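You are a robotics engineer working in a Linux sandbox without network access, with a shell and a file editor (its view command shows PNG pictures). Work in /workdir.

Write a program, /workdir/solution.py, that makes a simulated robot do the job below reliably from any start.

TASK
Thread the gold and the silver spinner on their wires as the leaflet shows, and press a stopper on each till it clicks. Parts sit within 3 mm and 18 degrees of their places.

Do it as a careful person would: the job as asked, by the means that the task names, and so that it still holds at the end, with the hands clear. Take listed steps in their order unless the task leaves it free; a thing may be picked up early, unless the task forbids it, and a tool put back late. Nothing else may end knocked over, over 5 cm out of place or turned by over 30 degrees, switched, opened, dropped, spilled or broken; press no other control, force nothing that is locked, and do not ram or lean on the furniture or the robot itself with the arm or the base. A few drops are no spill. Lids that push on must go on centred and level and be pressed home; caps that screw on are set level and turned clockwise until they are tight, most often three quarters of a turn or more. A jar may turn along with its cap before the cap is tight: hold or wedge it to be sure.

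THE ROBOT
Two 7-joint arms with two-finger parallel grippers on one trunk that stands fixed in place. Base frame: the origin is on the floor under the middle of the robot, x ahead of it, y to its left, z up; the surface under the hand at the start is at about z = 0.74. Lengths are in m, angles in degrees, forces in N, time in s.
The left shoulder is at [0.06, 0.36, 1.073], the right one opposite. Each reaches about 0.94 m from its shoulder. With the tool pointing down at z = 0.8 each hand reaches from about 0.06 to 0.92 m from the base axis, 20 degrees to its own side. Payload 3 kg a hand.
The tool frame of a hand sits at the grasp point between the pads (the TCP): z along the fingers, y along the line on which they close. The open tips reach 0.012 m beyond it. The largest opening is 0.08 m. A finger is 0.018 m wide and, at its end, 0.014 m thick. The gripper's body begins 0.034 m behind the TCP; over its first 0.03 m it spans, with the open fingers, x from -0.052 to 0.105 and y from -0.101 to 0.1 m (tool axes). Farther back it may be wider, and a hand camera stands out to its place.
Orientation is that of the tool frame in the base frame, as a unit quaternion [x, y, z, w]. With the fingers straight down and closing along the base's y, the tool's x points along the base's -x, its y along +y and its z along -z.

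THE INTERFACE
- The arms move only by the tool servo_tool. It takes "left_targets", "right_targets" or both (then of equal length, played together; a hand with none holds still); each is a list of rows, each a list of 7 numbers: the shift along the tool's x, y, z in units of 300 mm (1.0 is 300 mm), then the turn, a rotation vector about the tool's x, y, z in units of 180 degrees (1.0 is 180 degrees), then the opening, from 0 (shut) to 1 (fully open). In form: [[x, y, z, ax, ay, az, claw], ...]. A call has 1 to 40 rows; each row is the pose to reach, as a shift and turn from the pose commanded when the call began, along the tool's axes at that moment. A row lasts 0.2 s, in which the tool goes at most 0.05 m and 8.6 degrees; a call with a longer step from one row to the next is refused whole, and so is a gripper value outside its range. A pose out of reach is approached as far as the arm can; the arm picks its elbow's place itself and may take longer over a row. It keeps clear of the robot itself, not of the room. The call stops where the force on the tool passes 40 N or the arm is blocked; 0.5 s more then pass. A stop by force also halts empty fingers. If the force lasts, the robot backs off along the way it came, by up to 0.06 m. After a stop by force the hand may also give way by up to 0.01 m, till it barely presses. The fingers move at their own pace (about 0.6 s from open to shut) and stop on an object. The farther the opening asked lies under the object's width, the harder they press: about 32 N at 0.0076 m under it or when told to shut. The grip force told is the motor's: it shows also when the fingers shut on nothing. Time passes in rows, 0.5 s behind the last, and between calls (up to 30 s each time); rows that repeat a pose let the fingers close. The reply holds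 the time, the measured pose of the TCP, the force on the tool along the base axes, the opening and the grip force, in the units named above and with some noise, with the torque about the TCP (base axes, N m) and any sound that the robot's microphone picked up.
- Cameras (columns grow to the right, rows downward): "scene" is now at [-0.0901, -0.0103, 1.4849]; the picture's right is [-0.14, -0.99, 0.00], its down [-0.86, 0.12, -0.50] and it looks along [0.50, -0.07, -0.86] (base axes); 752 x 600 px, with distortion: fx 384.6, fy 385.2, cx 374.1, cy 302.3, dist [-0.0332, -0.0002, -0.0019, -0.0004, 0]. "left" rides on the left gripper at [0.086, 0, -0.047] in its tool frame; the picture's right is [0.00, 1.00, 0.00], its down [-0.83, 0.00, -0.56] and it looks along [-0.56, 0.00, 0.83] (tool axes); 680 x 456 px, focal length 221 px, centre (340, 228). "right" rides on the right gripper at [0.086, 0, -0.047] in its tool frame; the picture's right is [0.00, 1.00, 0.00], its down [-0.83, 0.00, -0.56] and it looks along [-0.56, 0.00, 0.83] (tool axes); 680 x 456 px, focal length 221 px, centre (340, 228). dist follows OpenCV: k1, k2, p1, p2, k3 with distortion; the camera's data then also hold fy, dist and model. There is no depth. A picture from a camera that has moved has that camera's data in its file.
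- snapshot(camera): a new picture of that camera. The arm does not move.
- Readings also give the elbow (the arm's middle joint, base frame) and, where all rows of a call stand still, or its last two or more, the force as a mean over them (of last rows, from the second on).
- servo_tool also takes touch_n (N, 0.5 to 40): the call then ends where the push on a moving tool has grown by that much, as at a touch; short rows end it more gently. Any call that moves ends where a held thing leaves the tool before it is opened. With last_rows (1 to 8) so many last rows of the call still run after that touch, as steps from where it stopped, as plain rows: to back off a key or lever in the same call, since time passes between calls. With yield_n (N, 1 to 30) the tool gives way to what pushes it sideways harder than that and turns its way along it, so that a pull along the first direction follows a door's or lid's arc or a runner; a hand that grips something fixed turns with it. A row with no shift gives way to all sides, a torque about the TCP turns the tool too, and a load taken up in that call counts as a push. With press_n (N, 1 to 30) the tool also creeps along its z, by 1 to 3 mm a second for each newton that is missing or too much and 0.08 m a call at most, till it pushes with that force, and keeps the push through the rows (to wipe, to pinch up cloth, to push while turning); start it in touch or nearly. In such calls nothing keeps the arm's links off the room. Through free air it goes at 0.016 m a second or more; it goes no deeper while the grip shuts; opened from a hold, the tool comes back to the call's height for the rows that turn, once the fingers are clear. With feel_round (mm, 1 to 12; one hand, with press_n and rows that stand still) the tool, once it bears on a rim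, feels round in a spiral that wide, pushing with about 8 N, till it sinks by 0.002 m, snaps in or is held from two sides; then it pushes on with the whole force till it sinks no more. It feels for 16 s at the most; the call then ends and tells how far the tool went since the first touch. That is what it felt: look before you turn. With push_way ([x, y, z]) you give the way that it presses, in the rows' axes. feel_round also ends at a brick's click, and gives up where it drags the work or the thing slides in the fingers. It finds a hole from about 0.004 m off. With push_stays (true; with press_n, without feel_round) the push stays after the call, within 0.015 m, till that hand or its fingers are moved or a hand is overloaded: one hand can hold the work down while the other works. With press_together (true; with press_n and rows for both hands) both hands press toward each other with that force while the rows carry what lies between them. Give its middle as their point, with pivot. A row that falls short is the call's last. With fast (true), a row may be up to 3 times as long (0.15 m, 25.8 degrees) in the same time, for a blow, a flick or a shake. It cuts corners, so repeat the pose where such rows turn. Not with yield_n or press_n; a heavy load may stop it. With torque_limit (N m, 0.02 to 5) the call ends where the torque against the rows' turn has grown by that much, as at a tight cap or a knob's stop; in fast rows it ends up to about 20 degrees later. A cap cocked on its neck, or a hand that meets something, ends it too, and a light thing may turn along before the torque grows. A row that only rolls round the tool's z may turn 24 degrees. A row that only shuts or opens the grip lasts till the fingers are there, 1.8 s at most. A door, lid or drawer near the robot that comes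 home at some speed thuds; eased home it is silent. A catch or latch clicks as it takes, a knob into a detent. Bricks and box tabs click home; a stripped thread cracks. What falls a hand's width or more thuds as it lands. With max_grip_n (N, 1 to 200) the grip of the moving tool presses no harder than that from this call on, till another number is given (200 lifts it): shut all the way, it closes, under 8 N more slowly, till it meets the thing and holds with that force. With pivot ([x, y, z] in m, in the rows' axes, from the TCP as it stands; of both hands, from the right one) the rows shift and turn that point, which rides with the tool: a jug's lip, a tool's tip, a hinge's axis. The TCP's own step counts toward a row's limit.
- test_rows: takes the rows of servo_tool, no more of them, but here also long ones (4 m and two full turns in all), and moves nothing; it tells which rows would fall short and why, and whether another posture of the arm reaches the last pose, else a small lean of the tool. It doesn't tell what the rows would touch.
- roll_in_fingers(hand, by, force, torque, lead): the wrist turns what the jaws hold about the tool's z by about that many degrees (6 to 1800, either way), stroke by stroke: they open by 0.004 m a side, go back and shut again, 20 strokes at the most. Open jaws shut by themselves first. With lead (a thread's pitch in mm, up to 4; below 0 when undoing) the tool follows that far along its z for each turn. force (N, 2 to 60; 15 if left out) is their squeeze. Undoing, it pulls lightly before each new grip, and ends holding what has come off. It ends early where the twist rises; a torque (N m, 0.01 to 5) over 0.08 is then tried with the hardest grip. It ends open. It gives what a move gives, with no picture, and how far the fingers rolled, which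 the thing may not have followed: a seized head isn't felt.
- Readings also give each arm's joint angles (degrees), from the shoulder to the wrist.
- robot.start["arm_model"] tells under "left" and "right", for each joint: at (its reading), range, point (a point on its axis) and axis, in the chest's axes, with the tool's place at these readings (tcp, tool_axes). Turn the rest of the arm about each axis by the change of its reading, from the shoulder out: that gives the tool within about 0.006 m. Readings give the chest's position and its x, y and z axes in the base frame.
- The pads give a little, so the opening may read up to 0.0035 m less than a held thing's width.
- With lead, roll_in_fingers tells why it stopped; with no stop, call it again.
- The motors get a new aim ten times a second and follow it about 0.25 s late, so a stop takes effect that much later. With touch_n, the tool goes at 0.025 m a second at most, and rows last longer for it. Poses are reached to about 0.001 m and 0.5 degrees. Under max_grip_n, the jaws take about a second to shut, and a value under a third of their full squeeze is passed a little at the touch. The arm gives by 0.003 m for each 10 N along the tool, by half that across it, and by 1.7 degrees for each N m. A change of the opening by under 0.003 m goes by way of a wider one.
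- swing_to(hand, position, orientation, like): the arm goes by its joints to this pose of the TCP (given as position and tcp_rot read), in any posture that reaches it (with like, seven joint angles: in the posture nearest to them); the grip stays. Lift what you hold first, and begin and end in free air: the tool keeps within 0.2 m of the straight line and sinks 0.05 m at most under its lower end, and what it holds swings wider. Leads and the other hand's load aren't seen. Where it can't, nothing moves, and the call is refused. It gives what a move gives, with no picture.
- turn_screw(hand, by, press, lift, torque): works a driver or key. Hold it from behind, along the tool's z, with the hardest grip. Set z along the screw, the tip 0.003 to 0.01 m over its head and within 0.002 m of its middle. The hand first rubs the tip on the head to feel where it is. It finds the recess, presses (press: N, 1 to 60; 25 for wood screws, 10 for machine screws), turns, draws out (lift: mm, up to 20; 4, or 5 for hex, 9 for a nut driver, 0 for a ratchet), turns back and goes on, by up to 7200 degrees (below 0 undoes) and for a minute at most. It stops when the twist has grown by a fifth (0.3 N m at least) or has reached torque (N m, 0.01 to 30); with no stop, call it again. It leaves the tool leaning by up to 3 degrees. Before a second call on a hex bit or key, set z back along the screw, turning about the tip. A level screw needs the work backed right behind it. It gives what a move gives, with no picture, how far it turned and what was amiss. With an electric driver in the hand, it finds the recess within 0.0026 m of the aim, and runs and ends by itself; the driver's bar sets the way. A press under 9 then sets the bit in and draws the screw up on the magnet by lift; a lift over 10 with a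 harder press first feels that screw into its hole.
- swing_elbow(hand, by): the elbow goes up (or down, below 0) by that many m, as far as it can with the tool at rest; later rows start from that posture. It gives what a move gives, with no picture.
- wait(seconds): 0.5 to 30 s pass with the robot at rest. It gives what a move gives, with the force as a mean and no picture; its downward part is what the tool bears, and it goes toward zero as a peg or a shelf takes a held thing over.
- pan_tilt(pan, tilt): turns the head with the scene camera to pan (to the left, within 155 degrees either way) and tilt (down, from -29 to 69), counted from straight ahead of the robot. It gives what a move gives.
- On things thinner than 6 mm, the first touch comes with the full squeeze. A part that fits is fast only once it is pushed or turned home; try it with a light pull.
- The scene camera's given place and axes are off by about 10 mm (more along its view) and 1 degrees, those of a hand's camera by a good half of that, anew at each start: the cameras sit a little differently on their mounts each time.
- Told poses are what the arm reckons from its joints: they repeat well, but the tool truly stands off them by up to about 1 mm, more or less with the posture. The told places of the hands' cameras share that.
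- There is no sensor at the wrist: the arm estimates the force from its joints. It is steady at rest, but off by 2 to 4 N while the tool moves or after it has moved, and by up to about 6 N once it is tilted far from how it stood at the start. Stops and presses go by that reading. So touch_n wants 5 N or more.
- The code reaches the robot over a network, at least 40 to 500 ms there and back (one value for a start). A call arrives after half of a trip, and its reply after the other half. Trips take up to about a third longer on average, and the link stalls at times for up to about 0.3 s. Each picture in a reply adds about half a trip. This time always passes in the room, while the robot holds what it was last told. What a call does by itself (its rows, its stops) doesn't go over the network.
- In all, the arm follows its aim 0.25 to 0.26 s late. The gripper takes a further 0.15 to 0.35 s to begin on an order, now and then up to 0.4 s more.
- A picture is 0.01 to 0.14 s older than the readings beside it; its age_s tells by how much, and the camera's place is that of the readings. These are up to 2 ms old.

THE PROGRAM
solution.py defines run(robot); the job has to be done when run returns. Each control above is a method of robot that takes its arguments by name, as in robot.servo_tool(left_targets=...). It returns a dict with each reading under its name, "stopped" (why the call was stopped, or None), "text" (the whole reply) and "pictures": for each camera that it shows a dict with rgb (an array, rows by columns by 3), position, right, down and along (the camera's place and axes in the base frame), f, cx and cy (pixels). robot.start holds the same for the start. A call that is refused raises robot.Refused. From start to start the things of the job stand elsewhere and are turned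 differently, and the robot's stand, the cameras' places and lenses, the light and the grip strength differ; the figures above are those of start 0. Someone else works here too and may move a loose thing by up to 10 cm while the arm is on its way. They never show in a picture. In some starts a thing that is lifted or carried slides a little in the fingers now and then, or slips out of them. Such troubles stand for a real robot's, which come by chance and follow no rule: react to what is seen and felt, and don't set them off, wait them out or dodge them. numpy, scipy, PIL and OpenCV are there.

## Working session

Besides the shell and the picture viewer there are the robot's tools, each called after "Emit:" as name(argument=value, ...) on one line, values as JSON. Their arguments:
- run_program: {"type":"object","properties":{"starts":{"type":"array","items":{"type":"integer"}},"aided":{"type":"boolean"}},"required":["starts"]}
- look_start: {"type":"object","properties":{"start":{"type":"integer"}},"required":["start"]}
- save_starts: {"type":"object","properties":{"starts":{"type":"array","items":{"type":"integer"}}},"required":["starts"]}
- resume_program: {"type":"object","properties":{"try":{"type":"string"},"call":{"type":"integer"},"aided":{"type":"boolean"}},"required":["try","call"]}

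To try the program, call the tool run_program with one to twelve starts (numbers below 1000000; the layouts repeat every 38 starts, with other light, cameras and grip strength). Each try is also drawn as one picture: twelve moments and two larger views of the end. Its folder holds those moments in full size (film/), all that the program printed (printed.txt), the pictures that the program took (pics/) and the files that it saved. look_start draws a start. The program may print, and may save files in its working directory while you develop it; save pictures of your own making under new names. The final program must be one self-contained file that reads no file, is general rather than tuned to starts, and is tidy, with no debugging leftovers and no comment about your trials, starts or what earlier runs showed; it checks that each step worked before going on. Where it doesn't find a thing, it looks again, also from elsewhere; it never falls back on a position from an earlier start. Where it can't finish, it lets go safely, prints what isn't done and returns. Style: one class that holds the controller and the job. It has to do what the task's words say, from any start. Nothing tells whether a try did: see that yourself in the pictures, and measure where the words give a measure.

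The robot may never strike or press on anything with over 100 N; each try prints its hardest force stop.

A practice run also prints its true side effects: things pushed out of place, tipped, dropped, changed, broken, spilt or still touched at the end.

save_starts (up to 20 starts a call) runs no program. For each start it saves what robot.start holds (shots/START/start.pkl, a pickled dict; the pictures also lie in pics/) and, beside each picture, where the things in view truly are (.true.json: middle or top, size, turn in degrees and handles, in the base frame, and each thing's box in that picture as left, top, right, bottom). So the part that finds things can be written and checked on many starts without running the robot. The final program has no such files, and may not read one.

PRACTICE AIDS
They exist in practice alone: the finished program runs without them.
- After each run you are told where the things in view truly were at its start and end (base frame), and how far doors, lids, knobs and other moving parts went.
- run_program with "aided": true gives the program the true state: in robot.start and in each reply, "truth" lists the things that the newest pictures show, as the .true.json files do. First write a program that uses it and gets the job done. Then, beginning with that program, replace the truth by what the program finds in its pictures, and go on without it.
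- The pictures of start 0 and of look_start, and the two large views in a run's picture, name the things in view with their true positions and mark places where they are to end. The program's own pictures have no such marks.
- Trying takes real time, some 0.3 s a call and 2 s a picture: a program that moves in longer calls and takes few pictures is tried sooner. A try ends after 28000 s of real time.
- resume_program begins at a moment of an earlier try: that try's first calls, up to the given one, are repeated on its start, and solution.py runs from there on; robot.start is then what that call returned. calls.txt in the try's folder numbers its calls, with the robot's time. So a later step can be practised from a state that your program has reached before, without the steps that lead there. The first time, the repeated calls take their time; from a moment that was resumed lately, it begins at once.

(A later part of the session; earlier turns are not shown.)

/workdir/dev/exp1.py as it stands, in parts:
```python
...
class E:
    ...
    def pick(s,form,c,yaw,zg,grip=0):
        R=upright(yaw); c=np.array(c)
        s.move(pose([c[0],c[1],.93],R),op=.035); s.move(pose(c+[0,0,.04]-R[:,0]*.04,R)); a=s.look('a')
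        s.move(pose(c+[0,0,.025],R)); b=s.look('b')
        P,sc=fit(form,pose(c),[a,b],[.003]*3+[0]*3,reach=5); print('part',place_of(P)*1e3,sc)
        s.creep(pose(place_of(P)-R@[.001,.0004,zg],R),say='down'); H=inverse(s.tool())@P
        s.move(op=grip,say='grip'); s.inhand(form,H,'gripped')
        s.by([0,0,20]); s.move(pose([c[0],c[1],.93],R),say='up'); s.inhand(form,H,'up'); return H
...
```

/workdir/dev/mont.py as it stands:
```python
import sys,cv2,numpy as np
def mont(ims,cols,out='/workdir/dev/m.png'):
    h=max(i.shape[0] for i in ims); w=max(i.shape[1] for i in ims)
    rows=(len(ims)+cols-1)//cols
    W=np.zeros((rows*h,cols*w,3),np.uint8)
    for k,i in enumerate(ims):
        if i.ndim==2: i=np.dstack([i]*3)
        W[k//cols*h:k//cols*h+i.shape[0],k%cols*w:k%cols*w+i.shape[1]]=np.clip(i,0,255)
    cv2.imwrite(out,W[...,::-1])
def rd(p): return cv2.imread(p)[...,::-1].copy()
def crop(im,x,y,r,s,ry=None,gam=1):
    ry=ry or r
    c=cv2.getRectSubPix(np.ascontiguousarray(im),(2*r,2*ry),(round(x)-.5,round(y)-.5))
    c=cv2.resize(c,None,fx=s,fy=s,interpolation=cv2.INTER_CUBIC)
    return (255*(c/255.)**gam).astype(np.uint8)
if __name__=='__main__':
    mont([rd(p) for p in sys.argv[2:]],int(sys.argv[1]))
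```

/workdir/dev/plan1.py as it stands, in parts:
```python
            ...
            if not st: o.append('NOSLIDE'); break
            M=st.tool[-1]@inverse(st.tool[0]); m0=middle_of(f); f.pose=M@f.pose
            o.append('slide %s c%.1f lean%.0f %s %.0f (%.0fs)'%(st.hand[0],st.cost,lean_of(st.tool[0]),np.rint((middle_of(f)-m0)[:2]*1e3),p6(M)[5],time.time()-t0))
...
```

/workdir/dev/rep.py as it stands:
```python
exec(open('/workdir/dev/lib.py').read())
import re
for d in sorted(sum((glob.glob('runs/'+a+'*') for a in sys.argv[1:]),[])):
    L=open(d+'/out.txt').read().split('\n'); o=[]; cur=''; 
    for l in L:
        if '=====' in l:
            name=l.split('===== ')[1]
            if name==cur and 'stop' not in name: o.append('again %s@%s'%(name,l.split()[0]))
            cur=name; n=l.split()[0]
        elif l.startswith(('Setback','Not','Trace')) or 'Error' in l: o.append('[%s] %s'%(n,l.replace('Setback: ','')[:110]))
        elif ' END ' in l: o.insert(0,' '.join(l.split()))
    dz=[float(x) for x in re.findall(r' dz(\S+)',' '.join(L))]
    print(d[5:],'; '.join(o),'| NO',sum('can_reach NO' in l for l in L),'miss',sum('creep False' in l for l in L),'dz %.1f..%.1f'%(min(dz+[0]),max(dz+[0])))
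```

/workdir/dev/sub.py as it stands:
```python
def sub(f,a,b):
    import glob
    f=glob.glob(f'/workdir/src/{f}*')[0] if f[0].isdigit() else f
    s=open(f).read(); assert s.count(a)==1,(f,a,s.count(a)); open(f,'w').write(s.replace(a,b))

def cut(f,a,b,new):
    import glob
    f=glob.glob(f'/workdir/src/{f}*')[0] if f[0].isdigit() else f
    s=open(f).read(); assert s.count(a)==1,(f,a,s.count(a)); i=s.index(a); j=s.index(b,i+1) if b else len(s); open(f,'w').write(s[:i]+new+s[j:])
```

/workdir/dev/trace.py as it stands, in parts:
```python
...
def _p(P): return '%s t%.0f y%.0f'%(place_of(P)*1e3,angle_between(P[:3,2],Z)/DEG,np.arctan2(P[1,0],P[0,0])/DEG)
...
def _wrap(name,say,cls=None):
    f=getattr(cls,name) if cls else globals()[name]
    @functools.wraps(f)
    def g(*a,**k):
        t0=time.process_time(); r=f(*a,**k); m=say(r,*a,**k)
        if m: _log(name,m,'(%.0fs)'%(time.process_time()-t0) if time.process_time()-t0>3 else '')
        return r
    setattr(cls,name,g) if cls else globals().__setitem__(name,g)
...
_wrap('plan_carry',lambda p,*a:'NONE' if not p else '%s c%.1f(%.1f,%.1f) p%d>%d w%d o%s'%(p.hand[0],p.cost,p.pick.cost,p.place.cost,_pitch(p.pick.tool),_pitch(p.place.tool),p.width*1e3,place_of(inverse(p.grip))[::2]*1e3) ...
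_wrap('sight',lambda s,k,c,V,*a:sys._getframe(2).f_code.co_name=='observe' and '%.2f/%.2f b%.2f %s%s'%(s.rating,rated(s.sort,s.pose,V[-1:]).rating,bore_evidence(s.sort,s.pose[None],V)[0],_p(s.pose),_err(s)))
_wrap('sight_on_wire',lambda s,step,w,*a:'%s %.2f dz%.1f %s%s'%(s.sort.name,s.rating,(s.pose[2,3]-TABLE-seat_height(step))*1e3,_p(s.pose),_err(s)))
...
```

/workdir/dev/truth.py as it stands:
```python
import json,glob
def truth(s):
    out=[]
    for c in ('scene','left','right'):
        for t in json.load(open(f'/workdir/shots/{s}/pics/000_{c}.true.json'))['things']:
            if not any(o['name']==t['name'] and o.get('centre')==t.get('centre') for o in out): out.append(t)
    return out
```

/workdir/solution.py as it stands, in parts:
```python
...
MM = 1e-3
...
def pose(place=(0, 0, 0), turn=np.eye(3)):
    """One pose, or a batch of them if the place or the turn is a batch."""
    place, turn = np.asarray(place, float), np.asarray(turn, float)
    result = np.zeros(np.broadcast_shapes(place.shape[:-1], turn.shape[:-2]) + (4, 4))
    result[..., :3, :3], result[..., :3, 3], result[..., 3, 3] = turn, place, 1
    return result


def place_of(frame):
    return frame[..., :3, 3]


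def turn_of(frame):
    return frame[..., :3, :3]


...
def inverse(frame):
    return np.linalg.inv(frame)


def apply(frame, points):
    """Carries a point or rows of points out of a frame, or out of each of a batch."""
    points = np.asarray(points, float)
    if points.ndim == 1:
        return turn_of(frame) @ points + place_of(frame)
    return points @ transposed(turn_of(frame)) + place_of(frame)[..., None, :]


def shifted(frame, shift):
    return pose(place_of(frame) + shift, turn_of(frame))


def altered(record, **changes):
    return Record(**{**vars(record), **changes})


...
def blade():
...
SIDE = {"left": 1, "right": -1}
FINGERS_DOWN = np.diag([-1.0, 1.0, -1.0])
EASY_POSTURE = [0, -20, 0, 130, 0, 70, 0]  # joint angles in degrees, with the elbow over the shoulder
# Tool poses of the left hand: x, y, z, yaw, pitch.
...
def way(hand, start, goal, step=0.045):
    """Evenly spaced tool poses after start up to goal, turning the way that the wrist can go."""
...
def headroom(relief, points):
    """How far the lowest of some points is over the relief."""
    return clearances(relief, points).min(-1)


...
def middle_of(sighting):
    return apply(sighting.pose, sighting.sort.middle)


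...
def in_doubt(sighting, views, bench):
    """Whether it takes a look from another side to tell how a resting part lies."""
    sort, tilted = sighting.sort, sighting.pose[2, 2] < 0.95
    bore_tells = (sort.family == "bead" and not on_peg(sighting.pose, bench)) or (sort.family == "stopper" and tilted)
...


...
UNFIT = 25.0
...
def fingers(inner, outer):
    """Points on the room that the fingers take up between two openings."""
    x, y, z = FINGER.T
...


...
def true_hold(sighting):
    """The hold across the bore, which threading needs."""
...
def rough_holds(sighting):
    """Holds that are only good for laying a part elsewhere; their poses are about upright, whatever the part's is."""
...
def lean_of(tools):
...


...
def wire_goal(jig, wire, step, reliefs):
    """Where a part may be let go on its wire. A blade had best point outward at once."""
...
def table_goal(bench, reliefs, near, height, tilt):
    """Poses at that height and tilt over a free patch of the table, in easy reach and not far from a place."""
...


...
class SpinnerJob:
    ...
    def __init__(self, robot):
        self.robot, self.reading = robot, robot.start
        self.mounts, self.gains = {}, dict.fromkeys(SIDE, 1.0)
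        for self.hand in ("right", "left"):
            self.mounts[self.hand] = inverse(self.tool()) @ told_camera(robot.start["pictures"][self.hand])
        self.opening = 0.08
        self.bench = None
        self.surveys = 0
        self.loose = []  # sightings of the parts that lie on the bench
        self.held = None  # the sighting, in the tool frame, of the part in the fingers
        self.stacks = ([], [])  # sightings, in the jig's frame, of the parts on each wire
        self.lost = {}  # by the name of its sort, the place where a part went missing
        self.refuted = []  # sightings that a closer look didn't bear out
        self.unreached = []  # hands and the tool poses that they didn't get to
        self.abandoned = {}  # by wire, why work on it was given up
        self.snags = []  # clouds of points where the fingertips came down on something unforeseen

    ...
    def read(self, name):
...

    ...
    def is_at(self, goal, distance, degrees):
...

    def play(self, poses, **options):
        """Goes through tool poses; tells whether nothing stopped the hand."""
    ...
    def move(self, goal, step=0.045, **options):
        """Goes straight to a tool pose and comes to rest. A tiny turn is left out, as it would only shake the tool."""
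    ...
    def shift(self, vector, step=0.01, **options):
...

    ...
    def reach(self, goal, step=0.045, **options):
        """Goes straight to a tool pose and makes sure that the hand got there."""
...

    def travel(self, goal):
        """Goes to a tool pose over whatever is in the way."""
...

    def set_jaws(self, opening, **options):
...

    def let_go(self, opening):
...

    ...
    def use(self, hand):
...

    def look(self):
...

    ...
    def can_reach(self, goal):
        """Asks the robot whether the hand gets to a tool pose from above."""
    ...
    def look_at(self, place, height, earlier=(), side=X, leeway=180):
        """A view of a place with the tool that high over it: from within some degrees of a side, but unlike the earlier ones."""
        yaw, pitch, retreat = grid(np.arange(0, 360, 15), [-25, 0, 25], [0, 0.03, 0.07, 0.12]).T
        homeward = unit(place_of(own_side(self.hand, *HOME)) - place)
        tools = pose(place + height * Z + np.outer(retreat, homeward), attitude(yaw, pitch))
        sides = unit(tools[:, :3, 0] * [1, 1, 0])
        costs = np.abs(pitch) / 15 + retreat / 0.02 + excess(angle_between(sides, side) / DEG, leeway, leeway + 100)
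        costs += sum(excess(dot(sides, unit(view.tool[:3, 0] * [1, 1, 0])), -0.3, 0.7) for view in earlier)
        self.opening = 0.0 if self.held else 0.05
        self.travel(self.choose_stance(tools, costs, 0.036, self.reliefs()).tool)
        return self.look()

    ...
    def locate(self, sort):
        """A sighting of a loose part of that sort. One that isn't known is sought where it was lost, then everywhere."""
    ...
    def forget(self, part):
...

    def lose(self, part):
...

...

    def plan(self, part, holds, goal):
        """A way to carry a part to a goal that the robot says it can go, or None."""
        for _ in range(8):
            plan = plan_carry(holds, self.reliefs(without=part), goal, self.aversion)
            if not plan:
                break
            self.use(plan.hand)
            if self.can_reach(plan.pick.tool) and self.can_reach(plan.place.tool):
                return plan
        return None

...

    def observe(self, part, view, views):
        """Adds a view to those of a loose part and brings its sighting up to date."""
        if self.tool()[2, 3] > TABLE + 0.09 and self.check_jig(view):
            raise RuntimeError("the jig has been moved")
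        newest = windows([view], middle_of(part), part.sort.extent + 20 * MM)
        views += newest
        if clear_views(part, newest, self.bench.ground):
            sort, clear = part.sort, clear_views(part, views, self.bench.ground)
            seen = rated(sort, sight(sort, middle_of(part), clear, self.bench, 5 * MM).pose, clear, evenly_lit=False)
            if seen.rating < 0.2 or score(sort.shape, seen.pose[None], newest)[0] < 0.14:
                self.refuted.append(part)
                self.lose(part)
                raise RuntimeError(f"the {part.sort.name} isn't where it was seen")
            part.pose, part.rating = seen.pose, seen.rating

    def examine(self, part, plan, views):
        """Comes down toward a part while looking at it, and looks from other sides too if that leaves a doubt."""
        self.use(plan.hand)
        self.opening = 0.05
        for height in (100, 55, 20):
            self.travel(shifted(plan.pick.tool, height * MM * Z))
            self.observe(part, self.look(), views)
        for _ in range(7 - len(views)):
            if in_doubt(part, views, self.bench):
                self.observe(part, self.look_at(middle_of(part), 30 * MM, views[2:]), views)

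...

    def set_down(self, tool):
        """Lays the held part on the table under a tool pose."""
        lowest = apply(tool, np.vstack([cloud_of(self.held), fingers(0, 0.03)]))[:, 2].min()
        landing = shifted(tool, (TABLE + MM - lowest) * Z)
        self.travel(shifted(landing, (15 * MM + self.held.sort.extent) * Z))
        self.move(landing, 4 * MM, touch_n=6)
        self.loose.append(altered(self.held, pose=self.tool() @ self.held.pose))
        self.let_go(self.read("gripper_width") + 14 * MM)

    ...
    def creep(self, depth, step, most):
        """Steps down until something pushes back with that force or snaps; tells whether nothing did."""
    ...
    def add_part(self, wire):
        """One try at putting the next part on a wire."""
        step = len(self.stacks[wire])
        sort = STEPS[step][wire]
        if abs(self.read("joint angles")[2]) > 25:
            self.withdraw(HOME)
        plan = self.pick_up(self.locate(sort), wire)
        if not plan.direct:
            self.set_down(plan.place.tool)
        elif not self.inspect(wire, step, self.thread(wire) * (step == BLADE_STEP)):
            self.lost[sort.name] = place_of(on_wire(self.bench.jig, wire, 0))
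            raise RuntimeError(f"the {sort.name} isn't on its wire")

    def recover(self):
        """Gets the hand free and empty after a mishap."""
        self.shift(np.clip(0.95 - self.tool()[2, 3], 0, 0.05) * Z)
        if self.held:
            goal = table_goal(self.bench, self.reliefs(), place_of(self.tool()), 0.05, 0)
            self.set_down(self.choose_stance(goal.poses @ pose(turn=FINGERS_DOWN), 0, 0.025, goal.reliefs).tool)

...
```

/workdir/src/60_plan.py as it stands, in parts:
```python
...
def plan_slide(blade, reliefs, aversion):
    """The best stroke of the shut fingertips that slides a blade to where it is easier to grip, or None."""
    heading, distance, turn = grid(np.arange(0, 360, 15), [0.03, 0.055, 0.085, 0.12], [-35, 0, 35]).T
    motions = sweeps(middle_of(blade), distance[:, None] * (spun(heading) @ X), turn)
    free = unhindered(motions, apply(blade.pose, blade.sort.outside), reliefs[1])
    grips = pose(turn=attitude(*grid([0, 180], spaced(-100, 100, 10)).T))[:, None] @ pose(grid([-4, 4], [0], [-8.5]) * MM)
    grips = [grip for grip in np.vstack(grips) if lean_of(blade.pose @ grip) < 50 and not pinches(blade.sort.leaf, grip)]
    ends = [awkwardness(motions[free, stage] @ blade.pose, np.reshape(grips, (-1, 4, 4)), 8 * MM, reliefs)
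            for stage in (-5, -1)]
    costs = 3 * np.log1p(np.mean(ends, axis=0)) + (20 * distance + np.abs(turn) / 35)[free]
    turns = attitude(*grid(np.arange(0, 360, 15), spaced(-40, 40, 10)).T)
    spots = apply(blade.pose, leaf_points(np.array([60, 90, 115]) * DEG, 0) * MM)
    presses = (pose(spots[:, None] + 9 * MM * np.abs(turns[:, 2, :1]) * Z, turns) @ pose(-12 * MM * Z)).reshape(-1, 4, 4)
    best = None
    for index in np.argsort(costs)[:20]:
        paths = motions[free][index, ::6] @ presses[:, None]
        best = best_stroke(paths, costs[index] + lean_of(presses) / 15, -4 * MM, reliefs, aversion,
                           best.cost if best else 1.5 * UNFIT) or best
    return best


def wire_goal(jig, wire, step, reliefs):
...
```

```bash
cd /workdir && cat dev/lib.py | cut -c1-260
```

```text
import sys,glob,pickle,time,os
sys.path.insert(0,'/workdir/dev')
from mont import *
from truth import truth
for f in sorted(glob.glob('/workdir/src/[0-8]*.py')): exec(compile(open(f).read(),f,'exec'))
np.set_printoptions(precision=2,suppress=True,linewidth=200)
def draw(view,items,centre=None,r=40,s=5,gam=.65,ry=None):
    ry=ry or r
    if centre is None: centre=place_of(items[0][1])
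    c=np.rint(np.clip(project(view,centre)[0],-500,1500))
    im=np.ascontiguousarray(crop(view.rgb,c[0],c[1],r,s,ry,gam=gam))
    for (form,P),col in zip(items,[(0,255,0),(0,200,255),(255,255,0)]*9):
        m=match(form,P[None],view,.8); px=project(view,m.points[0])[0]
        for q,sh,su in zip(px,m.shown[0],m.support[0]):
            if sh: cv2.circle(im,tuple(np.rint(((q-c+[r,ry]+.5)*s-.5)*16).astype(int).tolist()),20,col if su>.3 else (255,0,0),-1,cv2.LINE_AA,4)
    return im
def label(im,t):
    im=np.ascontiguousarray(im)
    for k,l in enumerate(str(t).split('\n')): cv2.putText(im,l,(3,13+14*k),0,.42,(255,255,0),1,cv2.LINE_AA)
    return im
def mk(rgb,cam):
    h=np.ones((456,680),bool); h[3:-3,3:-3]=0
    return Record(rgb=rgb,camera=cam,f=220.8,centre=np.array([339.5,227.5]),hidden=h,edges=None)
def fit_dims(maker,q,groups,sd,slack=[.01]*3+[.3]*3,widths=(2,2,1.5,1.5,1,1,.8,.8,.7,.7)):
    """groups: list of [pose, views]"""
    q=np.array(q,float); q0=q.copy(); n=len(q); sd=np.broadcast_to(sd,n)
    for wd in widths:
        H=np.diag(1/sd**2); b=-(q-q0)/sd**2; keep=[]
        f=maker(q); fs=[maker(q+d*1e-3) for d in np.eye(n)]
        for g in groups:
            A=[]
            for v in g[1]:
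                m=match(f,g[0][None],v,wd); p=m.pull[0]; pts=m.points[0]
                Jq=np.array([((outline(k,g[0][None],place_of(v.camera))[0][0]-pts)*p*1e3).sum(1) for k in fs]).T
                A.append(np.c_[p,np.cross(pts-place_of(g[0]),p),Jq,m.miss[0]]*m.support[0][:,None]**.5)
            A=np.vstack(A); N=A.T@A; Pi=np.linalg.inv(N[:6,:6]+np.diag(1/np.maximum(g[2] if len(g)>2 else slack,1e-6)**2))
            S=N[6:,6:]-N[6:,:6]@Pi@N[:6,6:]; H+=S[:-1,:-1]; b+=S[:-1,-1]; keep.append((Pi,N))
        d=np.linalg.solve(H,b); q+=d
        for g,(Pi,N) in zip(groups,keep):
            s=Pi@(N[:6,-1]-N[:6,6:-1]@d); g[0]=pose(place_of(g[0])+s[:3],rotation(s[3:])@turn_of(g[0]))
    print('q',q,'sd',np.sqrt(np.diag(np.linalg.inv(H)))*.4)
    return q
def tilt(P): return angle_between(P[:3,2],Z)/DEG
def pic(rgb,cam): return dict(rgb=rgb,position=cam[:3,3],right=cam[:3,0],down=cam[:3,1],along=cam[:3,2],f=220.8,cx=340,cy=228)
def p6(M): return np.r_[place_of(M)*1e3,rotation_vector(turn_of(M))/DEG]
S12=[0,3,4,6,7,11,15,16,21,22,25,29]
NOM=pose([.086,0,-.047],rotation(np.array([-26.79,-26.79,87.06])*DEG))
def survey(s,C=None):
    L=pickle.load(open(f'/workdir/runs/009_start{s}/log.pkl','rb')); C=pickle.load(open('/workdir/dev/cal9b.pkl','rb')) if C is None else C
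    off={h:np.mean([place_of(l[4])-place_of(l[3]@inverse(NOM)) for l in L if l[0]==h],0) for h in SIDE}
    return [make_view(pic(l[2],l[3]),shifted(l[3]@inverse(NOM),off[l[0]]),C.get((s,l[0]),NOM),l[5]) for l in L]
def run8():
    x=np.array([-0.16,6.05,2.35,0.18,0.03,0.02]); C=pickle.load(open('/workdir/dev/cal9b.pkl','rb'))[0,'right']
    W={'a':.035,'b':.035,'done':.035,'body':.035}
    return [make_view(pic(l[1],l[2]),l[3],C,W.get(l[0],.0146 if i<17 else .0108)) for i,l in enumerate(pickle.load(open('/workdir/runs/008_start0/log.pkl','rb')))]
import warnings; warnings.simplefilter('ignore',RuntimeWarning)
KIND={k.name:k for st in STEPS for k in st}
def kind_of(t): return KIND[t['name'].replace('spinner ','').replace('wire ','grey ')]
def parts_truth(s): return [t for t in truth(s%38) if 'board' not in t['name'] and 'jig' not in t['name']]
def scene(s):
    V=survey(s); b=pickle.load(open('/workdir/dev/bench9.pkl','rb'))[s]
    for i,v in enumerate(V): v.rgb=np.clip(v.rgb*b.gain['right' if i<8 else 'left'],0,255).astype('u1')
    return V,b
def true_sighting(t,V,b,n=4):
    k=kind_of(t); c=np.array(t['centre']); near=nearest_windows(V,c,45*MM,n,b.ground)
    return sight(k,c,near,b,3*MM+k.extent/4),near
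def stack_clouds(jig,counts): return [cloud_of(Record(sort=STEPS[k][w],pose=on_wire(jig,w,seat_height(k)))) for w in (0,1) for k in range(counts[w])]
def pitch_of(T): return np.arctan2(T[2,0],-T[2,2])/DEG
def describe(p): return 'NONE' if not p else '%s c%.1f(%.1f,%.1f) p%d>%d w%d o%s'%(p.hand[0],p.cost,p.pick.cost,p.place.cost,round(pitch_of(p.pick.tool)),round(pitch_of(p.place.tool)),p.width*1e3,np.rint(place_of(inverse(p.grip))[::2]*1e3))
def topview(b,L,f,r=60,tool=None,op=None,txt=''):
    R=obstacles(b,[cloud_of(g) for g in L if g is not f])[1]; im=cv2.applyColorMap(np.uint8(np.minimum(np.sqrt(R.astype(float))*25,255)),cv2.COLORMAP_BONE)[...,::-1].copy()
    im[cells(cloud_of(f))]=(255,200,0); im[cells(apply(f.pose,f.sort.core))]=(255,0,0)
    if tool is not None: p=fingers(op,op); im[cells(apply(tool,p[p[:,2]>0]))]=(0,255,0)
    c=cells(place_of(f.pose)); return label(cv2.resize(im[c[0]-r:c[0]+r,c[1]-r:c[1]+r][::-1,::-1],(240,240),interpolation=0),txt)
def case(s):
    b=pickle.load(open('dev/bench9.pkl','rb'))[s]; b.ground=ground_of(b); return b,[Record(sort=KIND[n],pose=P) for n,P in pickle.load(open('dev/loose9.pkl','rb'))[s]]
def records(d):
    with open(glob.glob(f'/workdir/runs/{d}/log.pkl')[0],'rb') as f:
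        while f.peek(1): yield pickle.load(f)
def as_sighting(a): return a and Record(sort=KIND[a[0]],pose=a[1],rating=.5)
def shots(d,by=None):
    for t,n,k in records(d):
        if t!='shot' or by and k['by'] not in by.split(): continue
        r=Record(**k,n=n,run=d); p={**r.picture}; p['rgb']=np.uint8(np.minimum(cv2.imdecode(p['rgb'],1)*r.gains[r.hand],255)); r.view=make_view(p,r.tool,r.mounts[r.hand],r.width)
        r.held=as_sighting(r.held); r.loose=[as_sighting(a) for a in r.loose]; r.stacks=[[as_sighting(a) for a in s] for s in r.stacks]; r.bench=r.bench and Record(**r.bench); yield r
def true_of(r,sort,near):
    c=[t for t in r.truth if t['name'].replace('spinner ','').replace('wire ','grey ')==sort.name]
    return min(c,key=lambda t:length(near-t['centre'])) if c else None
def run_scene(d):
    R=[]
    for r in shots(d,'survey'):
        R.append(r)
        if len(R)==16: break
    k=next(k for t,n,k in records(d) if k['bench']); b=Record(**k['bench']); b.ground=ground_of(b); V=[]; T={}
    for r in R:
        p={**r.picture}; p['rgb']=np.uint8(np.minimum(cv2.imdecode(p['rgb'],1)*k['gains'][r.hand],255)); V.append(make_view(p,r.tool,k['mounts'][r.hand],r.width))
        for t in r.truth:
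            if t['name'].split()[-1] in ('bead','body','blade','stopper'): T[t['name'],'stopper' in t['name'] and tuple(np.round(t['centre'],2))]=t
    return V,b,list(T.values())
def case(s):
    b,L=pickle.load(open(f'/workdir/dev/cases/{s}.pkl','rb')); b=Record(**b); b.ground=ground_of(b); return b,[as_sighting(a) for a in L]
def save_case(s,b,F): pickle.dump(({k:v for k,v in vars(b).items() if k!='ground'},[(f.sort.name,f.pose) for f in F]),open(f'/workdir/dev/cases/{s}.pkl','wb'))
def views_of(s):
    return scene(s)[0] if s in S12 else run_scene(os.path.basename(glob.glob(f'/workdir/runs/01[578]_start{s}')[0]))[0]
```

```bash
cd /workdir && cat > /tmp/e1.py <<'EOF'
import sys; sys.path.insert(0,'/workdir/dev')
from sub import *
cut('90','    def plan(self, part, holds, goal):','    def observe(self',
'''    def plan(self, planner, *arguments):
        """The best of a planner's plans that the robot says it can follow, or None."""
        for _ in range(8):
            plan = planner(*arguments, self.aversion)
            if not plan:
                break
            self.use(plan.hand)
            if self.can_reach(plan.pick.tool) and self.can_reach(plan.place.tool):
                return plan
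        return None

    def goal_on(self, wire):
        return wire_goal(self.bench.jig, wire, len(self.stacks[wire]), self.reliefs(wires=[1 - wire]))

    def options(self, part, wire):
        """What can be done with a part, each with its cost over that of the grip: it is threaded at once or,
        if it lies awkwardly, first laid on a free patch of the table or slid out of its corner."""
        reliefs = self.reliefs(without=part)
        yield "thread", 0, self.plan(plan_carry, [true_hold(part)], reliefs, self.goal_on(wire))
        upturned = part.sort.family == "stopper" and part.pose[2, 2] < -0.7
        patch = table_goal(self.bench, self.reliefs(), place_of(part.pose), 0.02, 90 * upturned)
        yield "lay", 4, self.plan(plan_carry, rough_holds(part), reliefs, patch)
        if part.sort.family == "blade":
            yield "slide", 10 + 3 * self.slid.count(part.sort.name), self.plan(plan_slide, part, reliefs)

    def choose_plan(self, part, wire):
        best = None
        for deed, extra, plan in self.options(part, wire):
            if plan and (not best or plan.pick.cost + extra < best.cost):
                best = altered(plan, deed=deed, cost=plan.pick.cost + extra)
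            if best and best.cost < extra + 6:
                break
        if not best:
            self.lose(part)
            raise RuntimeError(f"there is no way to grip the {part.sort.name}")
        self.use(best.hand)
        return best

''')
cut('90','    def examine(self, part, plan, views):','    def set_down(self',
'''    def lookout(self, plan, height):
        """The tool pose at that height over a plan's grip, or higher if the wide open fingers need it."""
        tool = shifted(plan.pick.tool, height * Z)
        return shifted(tool, max(3 * MM - headroom(self.reliefs()[3], apply(tool, fingers(0, WIDE))), 0) * Z)

    def examine(self, part, plan, views):
        """Comes down toward a part while looking at it, and looks from other sides too if that leaves a doubt."""
        self.opening = WIDE
        for height in (0.1, 0.055, 0.02):
            self.travel(self.lookout(plan, height))
            self.observe(part, self.look(), views)
        for _ in range(7 - len(views)):
            if in_doubt(part, views, self.bench):
                self.observe(part, self.look_at(middle_of(part), 30 * MM, views[2:]), views)

    def approach(self, part, wire):
        """Brings a hand just over a part, with a fresh sighting of it; returns the plan for it."""
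        plan, views = self.choose_plan(part, wire), {hand: [] for hand in SIDE}
        for _ in range(3):
            self.examine(part, plan, views[plan.hand])
            plan = self.choose_plan(part, wire)
            if self.is_at(self.lookout(plan, 0.02), 12 * MM, 17):
                return plan
        self.travel(self.lookout(plan, 0.02))
        return plan

    def descend(self, tool, opening):
        """Lowers the fingers to a tool pose, feeling for anything that is in their way."""
        self.opening = opening
        self.reach(shifted(tool, max(self.tool()[2, 3] - tool[2, 3], 0) * Z))
        if not self.move(shifted(tool, 3 * MM * Z), 5 * MM, touch_n=8):
            jaws = fingers(opening, opening)
            self.snags.append(apply(self.tool(), jaws[jaws[:, 2] > 11 * MM]))
            raise RuntimeError("the fingers met something on their way down")
        self.shift(place_of(tool) - place_of(self.tool()), 1.5 * MM)

    def pick_up(self, part, plan):
        """Grips a part and lifts it clear."""
        exact = plan.deed == "thread"
        self.descend(plan.pick.tool, plan.pick.opening)
        self.forget(part)
        frame = plan.pick.tool @ inverse(plan.grip) if exact else part.pose
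        self.held = altered(part, pose=inverse(self.tool()) @ frame)
        self.set_jaws(0)
        if exact and abs(self.read("gripper_width") + 1.3 * MM - plan.width) > 2 * MM:
            self.let_go(plan.pick.opening)
            self.loose.append(part)
            raise RuntimeError(f"the fingers didn't close squarely on the {part.sort.name}")
        self.held.pose[1, 3] *= not exact
        self.shift(25 * MM * Z, 5 * MM)

    def slide(self, blade, plan):
        """Presses the shut fingertips lightly on a blade and draws it along."""
        self.descend(shifted(plan.pick.tool, 12 * MM * Z), 0)
        self.lose(blade)
        if self.creep(22 * MM, 1.5 * MM, 3):
            raise RuntimeError(f"the fingers didn't touch the {blade.sort.name}")
        path = shifted(plan.path, place_of(self.tool() - plan.pick.tool))
        poses = np.vstack([path[[0] * 5], *(way(self.hand, *leg, 5 * MM) for leg in itertools.pairwise(path))])
        self.play(poses, press_n=7, push_way=(-Z @ turn_of(self.tool())).tolist())
        self.lost[blade.sort.name] = place_of(self.tool())
        self.shift(30 * MM * Z)

''')
sub('90','''        plan = self.pick_up(self.locate(sort), wire)
        if not plan.direct:
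            self.set_down(plan.place.tool)
        elif not''','''        part = self.locate(sort)
        plan = self.approach(part, wire)
        if plan.deed == "slide":
            return self.slide(part, plan)
        self.pick_up(part, plan)
        if plan.deed == "lay":
            self.set_down(plan.place.tool)
        elif not''')
sub('90','''        self.shift(np.clip(0.95 - self.tool()[2, 3], 0, 0.05) * Z)
        if self.held:''','''        if not self.held:
            self.set_jaws(max(self.opening, 12 * MM))
        self.shift(np.clip(0.95 - self.tool()[2, 3], 0, 0.05) * Z)
        if self.held:''')
sub('90','''        self.snags = []  # clouds''','''        self.slid = []  # the sort's name for each time that a part was slid
        self.snags = []  # clouds''')
sub('90','self.opening = 0.0 if self.held else 0.05','self.opening = 0.0 if self.held else WIDE')
sub('40','''EASY_POSTURE =''','''WIDE = 0.05  # an opening at which the fingers are out of the camera's way
EASY_POSTURE =''')
sub('60','''                           best.cost if best else 1.5 * UNFIT) or best
    return best
''','''                           best.cost if best else 1.5 * UNFIT) or best
    return best and Record(hand=best.hand, path=best.tool, pick=Record(tool=best.tool[0], cost=0),
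                           place=Record(tool=best.tool[-1]), cost=best.cost)
''')
sub('/workdir/dev/trace.py',"_wrap('sight',","_wrap('plan_slide',lambda p,*a:'NONE' if not p else '%s c%.1f lean%.0f %s by %s'%(p.hand[0],p.cost,lean_of(p.path[0]),_p(p.path[0]),place_of(p.path[-1]-p.path[0])*1e3))\n_wrap('choose_plan',lambda p,*a:p.deed!='thread' and '%s %.1f'%(p.deed,p.cost),SpinnerJob)\n_wrap('sight',")
sub('/workdir/dev/plan1.py',"M=st.tool[-1]@inverse(st.tool[0])","st.tool=st.path; M=st.tool[-1]@inverse(st.tool[0])")
EOF
python /tmp/e1.py && grep -n "max_grip_n\|FEEL\|\.rim\|\.direct" src/*.py; cat src/*.py dev/trace.py > solution.py && python -c "import solution"
```

```text
(no output)
```

```bash
cd /workdir && cat > /tmp/e1.py <<'EOF'
import sys; sys.path.insert(0,'/workdir/dev')
from sub import *
sub('60','pick=Record(tool=best.tool[0], cost=0)','pick=Record(tool=best.tool[0], cost=best.cost / 3)')
sub('90','yield "slide", 10 + 3','yield "slide", 6 + 3')
sub('90','''        self.lose(blade)
        if self.creep''','''        self.lose(blade)
        self.slid.append(blade.sort.name)
        if self.creep''')
EOF
python /tmp/e1.py; cat src/*.py dev/trace.py > solution.py; export OMP_NUM_THREADS=1; (python dev/plan1.py '[7,13,15]' & python dev/plan1.py '[20,37,35,3]'; wait) 2>&1 | cut -c1-220
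```

```text
20 silver blade t40 d None r None | slide r c2.7 lean0 [-48. -28.] 35 (1s) | DIRECT r c4.7(0.3,2.5) p0>-40 w7 o[3. 8.]
7 gold blade t122 d None r None | slide l c10.4 lean10 [-53. -14.] 0 (1s) | DIRECT l c13.9(0.5,10.6) p43>-80 w7 o[-5.  8.]
13 silver blade t40 d None r None | slide r c4.5 lean10 [-22. -82.] -35 (1s) | DIRECT r c5.2(2.3,1.0) p0>-40 w7 o[3. 8.]
37 silver blade t40 d None r None | slide r c19.5 lean10 [-85. -85.] -0 (2s) | DIRECT r c5.2(1.6,0.9) p1>-40 w7 o[3. 9.]
15 gold blade t41 d None r None | slide l c15.2 lean20 [-14.  53.] 35 (1s) | d 10 r 16/18 | slide l c5.5 lean20 [-22.  82.] 35 (1s) | DIRECT l c4.0(0.4,1.7) p-1>40 w7 o[-3.  8.]
35 gold blade t52 d None r None | slide l c19.1 lean10 [-8. 29.] 0 (1s) | d None r None | slide l c18.1 lean0 [-29.   8.] 0 (1s) | d None r 2/8
3 gold blade t122 d None r 7/11 | slide l c16.9 lean30 [-27. -48.] -35 (1s) | d None r 14/15 | slide l c12.0 lean30 [-26. -15.] 0 (1s) | d None r 4/5
```

Emit:
run_program(starts=[7,15,37,3,16,35], aided=true)

```text
start 7: the program ran to its end; ended at 1063 s after 701 calls; force stops 0; side effects: none; picture: runs/025_start7/film.png
truly, at the start (base frame, m): spinner jig middle [0.673, 0.024, 0.811], turned -179.0 degrees; red bead middle [0.507, 0.243, 0.747], turned 3.0 degrees; brass spinner body middle [0.534, 0.064, 0.753], turned -168.0 degrees; yellow bead middle [0.709, 0.223, 0.755], turned 80.0 degrees; black bead middle [0.683, 0.139, 0.76], turned 93.0 degrees; gold spinner blade middle [0.573, 0.07, 0.747], turned 77.0 degrees; orange bead middle [0.61, 0.196, 0.76], turned 93.0 degrees; green bead middle [0.748, -0.074, 0.747], turned 102.0 degrees; nickel spinner body middle [0.641, -0.249, 0.762], turned -172.0 degrees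; white bead middle [0.698, -0.038, 0.746], turned -124.0 degrees; blue bead middle [0.669, -0.201, 0.76], turned -80.0 degrees; silver spinner blade middle [0.533, -0.099, 0.744], turned 160.0 degrees; pink bead middle [0.611, -0.272, 0.76], turned -80.0 degrees; wire stopper middle [0.681, 0.341, 0.746], turned 2.0 degrees; wire stopper middle [0.643, -0.1, 0.746], turned -23.0 degrees; silver spinner board middle [0.635, -0.268, 0.769], turned -80.0 degrees
truly, at the end (base frame, m): spinner jig middle [0.692, 0.048, 0.811], turned -179.0 degrees; red bead middle [0.747, 0.048, 0.794], turned 2.0 degrees; brass spinner body middle [0.747, 0.048, 0.815], turned -162.0 degrees; yellow bead middle [0.746, 0.048, 0.834], turned 85.0 degrees; black bead middle [0.746, 0.049, 0.845], turned 118.0 degrees; gold spinner blade middle [0.758, 0.048, 0.84], turned -4.0 degrees; orange bead middle [0.747, 0.048, 0.867], turned 86.0 degrees; green bead middle [0.637, 0.048, 0.794], turned 100.0 degrees; nickel spinner body middle [0.637, 0.047, 0.815], turned -175.0 degrees; white bead middle [0.637, 0.048, 0.834], turned -121.0 degrees; silver spinner blade middle [0.626, 0.047, 0.84], turned -180.0 degrees; wire stopper middle [0.637, 0.047, 0.881], turned -5.0 degrees; wire stopper middle [0.747, 0.048, 0.881], turned -26.0 degrees

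start 15: the program ran to its end; ended at 1500 s after 1079 calls; force stops 0; side effects: none; picture: runs/025_start15/film.png
truly, at the start (base frame, m): spinner jig middle [0.759, -0.142, 0.811], turned -26.0 degrees; red bead middle [0.676, 0.175, 0.756], turned -86.0 degrees; brass spinner body middle [0.697, -0.246, 0.753], turned -19.0 degrees; yellow bead middle [0.709, -0.02, 0.746], turned -31.0 degrees; black bead middle [0.783, 0.037, 0.76], turned 90.0 degrees; gold spinner blade middle [0.871, 0.109, 0.744], turned -123.0 degrees; orange bead middle [0.713, 0.097, 0.76], turned 90.0 degrees; green bead middle [0.878, -0.441, 0.747], turned 114.0 degrees; nickel spinner body middle [0.66, -0.484, 0.762], turned 152.0 degrees; white bead middle [0.627, -0.222, 0.746], turned 62.0 degrees; blue bead middle [0.783, -0.333, 0.76], turned -90.0 degrees; silver spinner blade middle [0.719, -0.312, 0.753], turned -159.0 degrees; pink bead middle [0.713, -0.393, 0.76], turned -90.0 degrees; wire stopper middle [0.76, -0.027, 0.746], turned -100.0 degrees; wire stopper middle [0.863, -0.519, 0.746], turned 58.0 degrees; silver spinner board middle [0.738, -0.393, 0.769], turned -90.0 degrees
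truly, at the end (base frame, m): spinner jig middle [0.759, -0.142, 0.811], turned -26.0 degrees; brass spinner body middle [0.709, -0.118, 0.815], turned -17.0 degrees; gold spinner blade middle [0.913, 0.176, 0.744], turned -133.0 degrees; nickel spinner body middle [0.808, -0.166, 0.815], turned 160.0 degrees

start 37: the program ran to its end; ended at 1955 s after 1190 calls; force stops 0; side effects: none; picture: runs/025_start37/film.png
truly, at the start (base frame, m): spinner jig middle [0.646, -0.007, 0.811], turned -81.0 degrees; red bead middle [0.628, 0.167, 0.756], turned -148.0 degrees; brass spinner body middle [0.568, -0.061, 0.753], turned 9.0 degrees; yellow bead middle [0.648, 0.125, 0.746], turned 57.0 degrees; black bead middle [0.733, 0.187, 0.76], turned 90.0 degrees; gold spinner blade middle [0.781, 0.327, 0.75], turned 8.0 degrees; orange bead middle [0.663, 0.247, 0.76], turned 90.0 degrees; green bead middle [0.823, -0.115, 0.747], turned -106.0 degrees; nickel spinner body middle [0.544, -0.163, 0.753], turned 0.0 degrees; white bead middle [0.812, -0.251, 0.746], turned -95.0 degrees; blue bead middle [0.732, -0.194, 0.76], turned -101.0 degrees; silver spinner blade middle [0.84, -0.016, 0.744], turned -162.0 degrees; pink bead middle [0.652, -0.24, 0.76], turned -101.0 degrees; wire stopper middle [0.628, 0.291, 0.755], turned -49.0 degrees; wire stopper middle [0.733, 0.089, 0.746], turned 38.0 degrees; silver spinner board middle [0.676, -0.244, 0.769], turned -101.0 degrees
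truly, at the end (base frame, m): spinner jig middle [0.678, -0.009, 0.811], turned -80.0 degrees; red bead middle [0.669, 0.045, 0.794], turned -165.0 degrees; brass spinner body middle [0.669, 0.045, 0.815], turned 15.0 degrees; yellow bead middle [0.669, 0.045, 0.834], turned 44.0 degrees; black bead middle [0.669, 0.046, 0.845], turned 75.0 degrees; gold spinner blade middle [0.666, 0.056, 0.84], turned 102.0 degrees; orange bead middle [0.668, 0.046, 0.867], turned 112.0 degrees; green bead middle [0.688, -0.063, 0.794], turned -105.0 degrees; nickel spinner body middle [0.687, -0.063, 0.815], turned 17.0 degrees; white bead middle [0.687, -0.063, 0.834], turned -89.0 degrees; blue bead middle [0.688, -0.063, 0.845], turned -103.0 degrees; silver spinner blade middle [0.84, -0.016, 0.744], turned -162.0 degrees; wire stopper middle [0.668, 0.045, 0.881], turned -51.0 degrees; wire stopper middle [0.733, 0.089, 0.746], turned 38.0 degrees

start 3: the program ran to its end; ended at 2458 s after 1554 calls; force stops 0; side effects: none; picture: runs/025_start3/film.png
truly, at the start (base frame, m): spinner jig middle [0.704, -0.129, 0.811], turned 4.0 degrees; red bead middle [0.82, 0.29, 0.747], turned 162.0 degrees; brass spinner body middle [0.841, -0.108, 0.753], turned -109.0 degrees; yellow bead middle [0.782, -0.036, 0.746], turned 37.0 degrees; black bead middle [0.776, 0.062, 0.76], turned 87.0 degrees; gold spinner blade middle [0.869, 0.035, 0.747], turned 114.0 degrees; orange bead middle [0.71, 0.126, 0.76], turned 87.0 degrees; green bead middle [0.636, -0.28, 0.747], turned -7.0 degrees; nickel spinner body middle [0.688, -0.199, 0.746], turned -154.0 degrees; white bead middle [0.658, -0.376, 0.755], turned 5.0 degrees; blue bead middle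 [0.804, -0.284, 0.76], turned -97.0 degrees; silver spinner blade middle [0.694, -0.43, 0.75], turned -61.0 degrees; pink bead middle [0.727, -0.335, 0.76], turned -97.0 degrees; wire stopper middle [0.875, 0.137, 0.746], turned -150.0 degrees; wire stopper middle [0.86, -0.194, 0.746], turned -71.0 degrees; silver spinner board middle [0.752, -0.338, 0.769], turned -97.0 degrees
truly, at the end (base frame, m): spinner jig middle [0.704, -0.129, 0.811], turned 4.0 degrees; red bead middle [0.649, -0.133, 0.794], turned 159.0 degrees; brass spinner body middle [0.649, -0.133, 0.815], turned -122.0 degrees; yellow bead middle [0.649, -0.133, 0.834], turned 45.0 degrees; black bead middle [0.649, -0.133, 0.845], turned 83.0 degrees; gold spinner blade middle [0.619, -0.023, 0.744], turned -63.0 degrees; orange bead middle [0.65, -0.134, 0.856], turned 83.0 degrees; green bead middle [0.759, -0.125, 0.794], turned -9.0 degrees; nickel spinner body middle [0.759, -0.126, 0.815], turned 116.0 degrees; white bead middle [0.759, -0.125, 0.834], turned 8.0 degrees; blue bead middle [0.759, -0.125, 0.845], turned -73.0 degrees; silver spinner blade middle [0.77, -0.126, 0.84], turned -1.0 degrees; wire stopper middle [0.875, 0.137, 0.746], turned -150.0 degrees; wire stopper middle [0.86, -0.194, 0.746], turned -71.0 degrees

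start 16: the program ran to its end; ended at 1340 s after 807 calls; force stops 0; side effects: none; picture: runs/025_start16/film.png
truly, at the start (base frame, m): spinner jig middle [0.588, -0.108, 0.811], turned -24.0 degrees; red bead middle [0.895, 0.142, 0.747], turned 124.0 degrees; brass spinner body middle [0.808, -0.041, 0.753], turned 70.0 degrees; yellow bead middle [0.715, 0.185, 0.755], turned -153.0 degrees; black bead middle [0.829, 0.074, 0.76], turned 89.0 degrees; gold spinner blade middle [0.827, 0.33, 0.744], turned -34.0 degrees; orange bead middle [0.76, 0.136, 0.76], turned 89.0 degrees; green bead middle [0.722, -0.18, 0.747], turned 108.0 degrees; nickel spinner body middle [0.707, -0.462, 0.746], turned 6.0 degrees; white bead middle [0.811, -0.33, 0.755], turned 127.0 degrees; blue bead middle [0.85, -0.296, 0.76], turned -96.0 degrees; silver spinner blade middle [0.788, -0.073, 0.744], turned -60.0 degrees; pink bead middle [0.774, -0.348, 0.76], turned -96.0 degrees; wire stopper middle [0.862, -0.194, 0.746], turned 31.0 degrees; wire stopper middle [0.762, -0.042, 0.746], turned -145.0 degrees; gold spinner board middle [0.785, 0.135, 0.769], turned -91.0 degrees
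truly, at the end (base frame, m): spinner jig middle [0.588, -0.108, 0.811], turned -24.0 degrees; red bead middle [0.538, -0.086, 0.794], turned 135.0 degrees; brass spinner body middle [0.538, -0.086, 0.815], turned 103.0 degrees; yellow bead middle [0.538, -0.085, 0.834], turned -152.0 degrees; black bead middle [0.538, -0.086, 0.845], turned -32.0 degrees; gold spinner blade middle [0.528, -0.08, 0.84], turned 150.0 degrees; orange bead middle [0.538, -0.086, 0.867], turned 89.0 degrees; green bead middle [0.638, -0.131, 0.794], turned 105.0 degrees; nickel spinner body middle [0.637, -0.131, 0.815], turned -137.0 degrees; silver spinner blade middle [0.648, -0.136, 0.84], turned -25.0 degrees; pink bead middle [0.638, -0.131, 0.867], turned -95.0 degrees; wire stopper middle [0.538, -0.086, 0.881], turned 110.0 degrees; wire stopper middle [0.638, -0.131, 0.881], turned -139.0 degrees

start 35: the program ran to its end; ended at 1619 s after 912 calls; force stops 1, the hardest at 40 N; side effects: none; picture: runs/025_start35/film.png
truly, at the start (base frame, m): spinner jig middle [0.684, -0.041, 0.811], turned 90.0 degrees; red bead middle [0.791, 0.108, 0.747], turned 113.0 degrees; brass spinner body middle [0.707, 0.188, 0.762], turned 51.0 degrees; yellow bead middle [0.582, 0.191, 0.746], turned -153.0 degrees; black bead middle [0.742, 0.154, 0.76], turned 93.0 degrees; gold spinner blade middle [0.784, 0.313, 0.746], turned 104.0 degrees; orange bead middle [0.669, 0.211, 0.76], turned 93.0 degrees; green bead middle [0.596, -0.16, 0.747], turned -112.0 degrees; nickel spinner body middle [0.555, -0.09, 0.753], turned 176.0 degrees; white bead middle [0.764, -0.334, 0.755], turned -103.0 degrees; blue bead middle [0.733, -0.238, 0.76], turned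 -88.0 degrees; silver spinner blade middle [0.591, -0.123, 0.744], turned 80.0 degrees; pink bead middle [0.666, -0.301, 0.76], turned -88.0 degrees; wire stopper middle [0.682, 0.144, 0.755], turned 174.0 degrees; wire stopper middle [0.628, -0.347, 0.755], turned 58.0 degrees; gold spinner board middle [0.694, 0.212, 0.769], turned -87.0 degrees
truly, at the end (base frame, m): spinner jig middle [0.684, -0.041, 0.811], turned 90.0 degrees; red bead middle [0.683, -0.096, 0.794], turned 118.0 degrees; brass spinner body middle [0.684, -0.096, 0.815], turned 43.0 degrees; yellow bead middle [0.683, -0.096, 0.834], turned -156.0 degrees; black bead middle [0.684, -0.096, 0.845], turned 97.0 degrees; gold spinner blade middle [0.682, -0.107, 0.84], turned -97.0 degrees; orange bead middle [0.684, -0.096, 0.867], turned 112.0 degrees; green bead middle [0.684, 0.014, 0.794], turned -112.0 degrees; nickel spinner body middle [0.684, 0.014, 0.815], turned 176.0 degrees; white bead middle [0.684, 0.013, 0.834], turned -109.0 degrees; blue bead middle [0.684, 0.013, 0.845], turned -79.0 degrees; silver spinner blade middle [0.683, 0.025, 0.84], turned 95.0 degrees; pink bead middle [0.684, 0.014, 0.867], turned -82.0 degrees; wire stopper middle [0.684, 0.014, 0.881], turned 166.0 degrees; wire stopper middle [0.683, -0.096, 0.881], turned 72.0 degrees
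```

```bash
cd /workdir; export OMP_NUM_THREADS=1; python dev/rep.py 025 | cut -c1-1500
```

```text
025_start15 1079 1500 END cpu 232 [4, 7]; again gold blade@420; again gold blade@463; again gold blade@519; again gold blade@575; again gold blade@632; again gold blade@689; again gold blade@746; again gold blade@798; again gold blade@851; [1030] Not done: the gold spinner lacks its gold blade, orange bead, grey stopper, because too many tries went wrong. | NO 0 miss 12 dz -0.8..1.6
025_start16 807 1340 END cpu 173 [7, 7]; [268] the white bead is not in the fingers.; again white bead@292 | NO 0 miss 3 dz -1.4..1.2
025_start3 1554 2458 END cpu 300 [5, 6]; again gold blade@450; again gold blade@511; again gold blade@572; again gold blade@631; [918] the orange bead isn't on its wire.; again orange bead@972; [1213] Not done: the gold spinner lacks its orange bead, grey stopper, because the orange bead isn't to be seen.; [1213] Not done: the gold blade doesn't point outward.; [1213] Not done: the silver spinner lacks its grey stopper, because dev limit. | NO 1 miss 3 dz -7.6..13.9
025_start35 912 1618 END cpu 242 [7, 7]; again gold blade@398; again gold blade@445; again gold blade@493; again gold blade@540; again gold blade@588 | NO 0 miss 8 dz -1.5..1.6
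025_start37 1190 1955 END cpu 368 [7, 4]; [431] the fingers didn't touch the silver blade.; again silver blade@489; [489] the fingers didn't touch the silver blade.; again silver blade@560; [560] the fingers didn't touch the silver blade.; again silver blade@623; [623] the fingers didn't touch the silver blade.; again silver blade@686; [686] the fingers didn't touch the silver blade.; again silver blade@749; [749] the fingers didn't touch the silver blade.; again silver blade@812; [812] the fingers didn't touch the silver blade.; again silver blade@875; [875] the fingers didn't touch the silver blade.; again silver blade@938; [938] the fingers didn't touch the silver blade.; again silver blade@1023; [1023] the fingers didn't touch the silver blade.; [1140] Not done: the silver spinner lacks its silver blade, pink bead, grey stopper, because too many tries went wron | NO 7 miss 1 dz -1.9..0.9
025_start7 701 1063 END cpu 180 [7, 7] | NO 0 miss 4 dz -1.3..1.0
```

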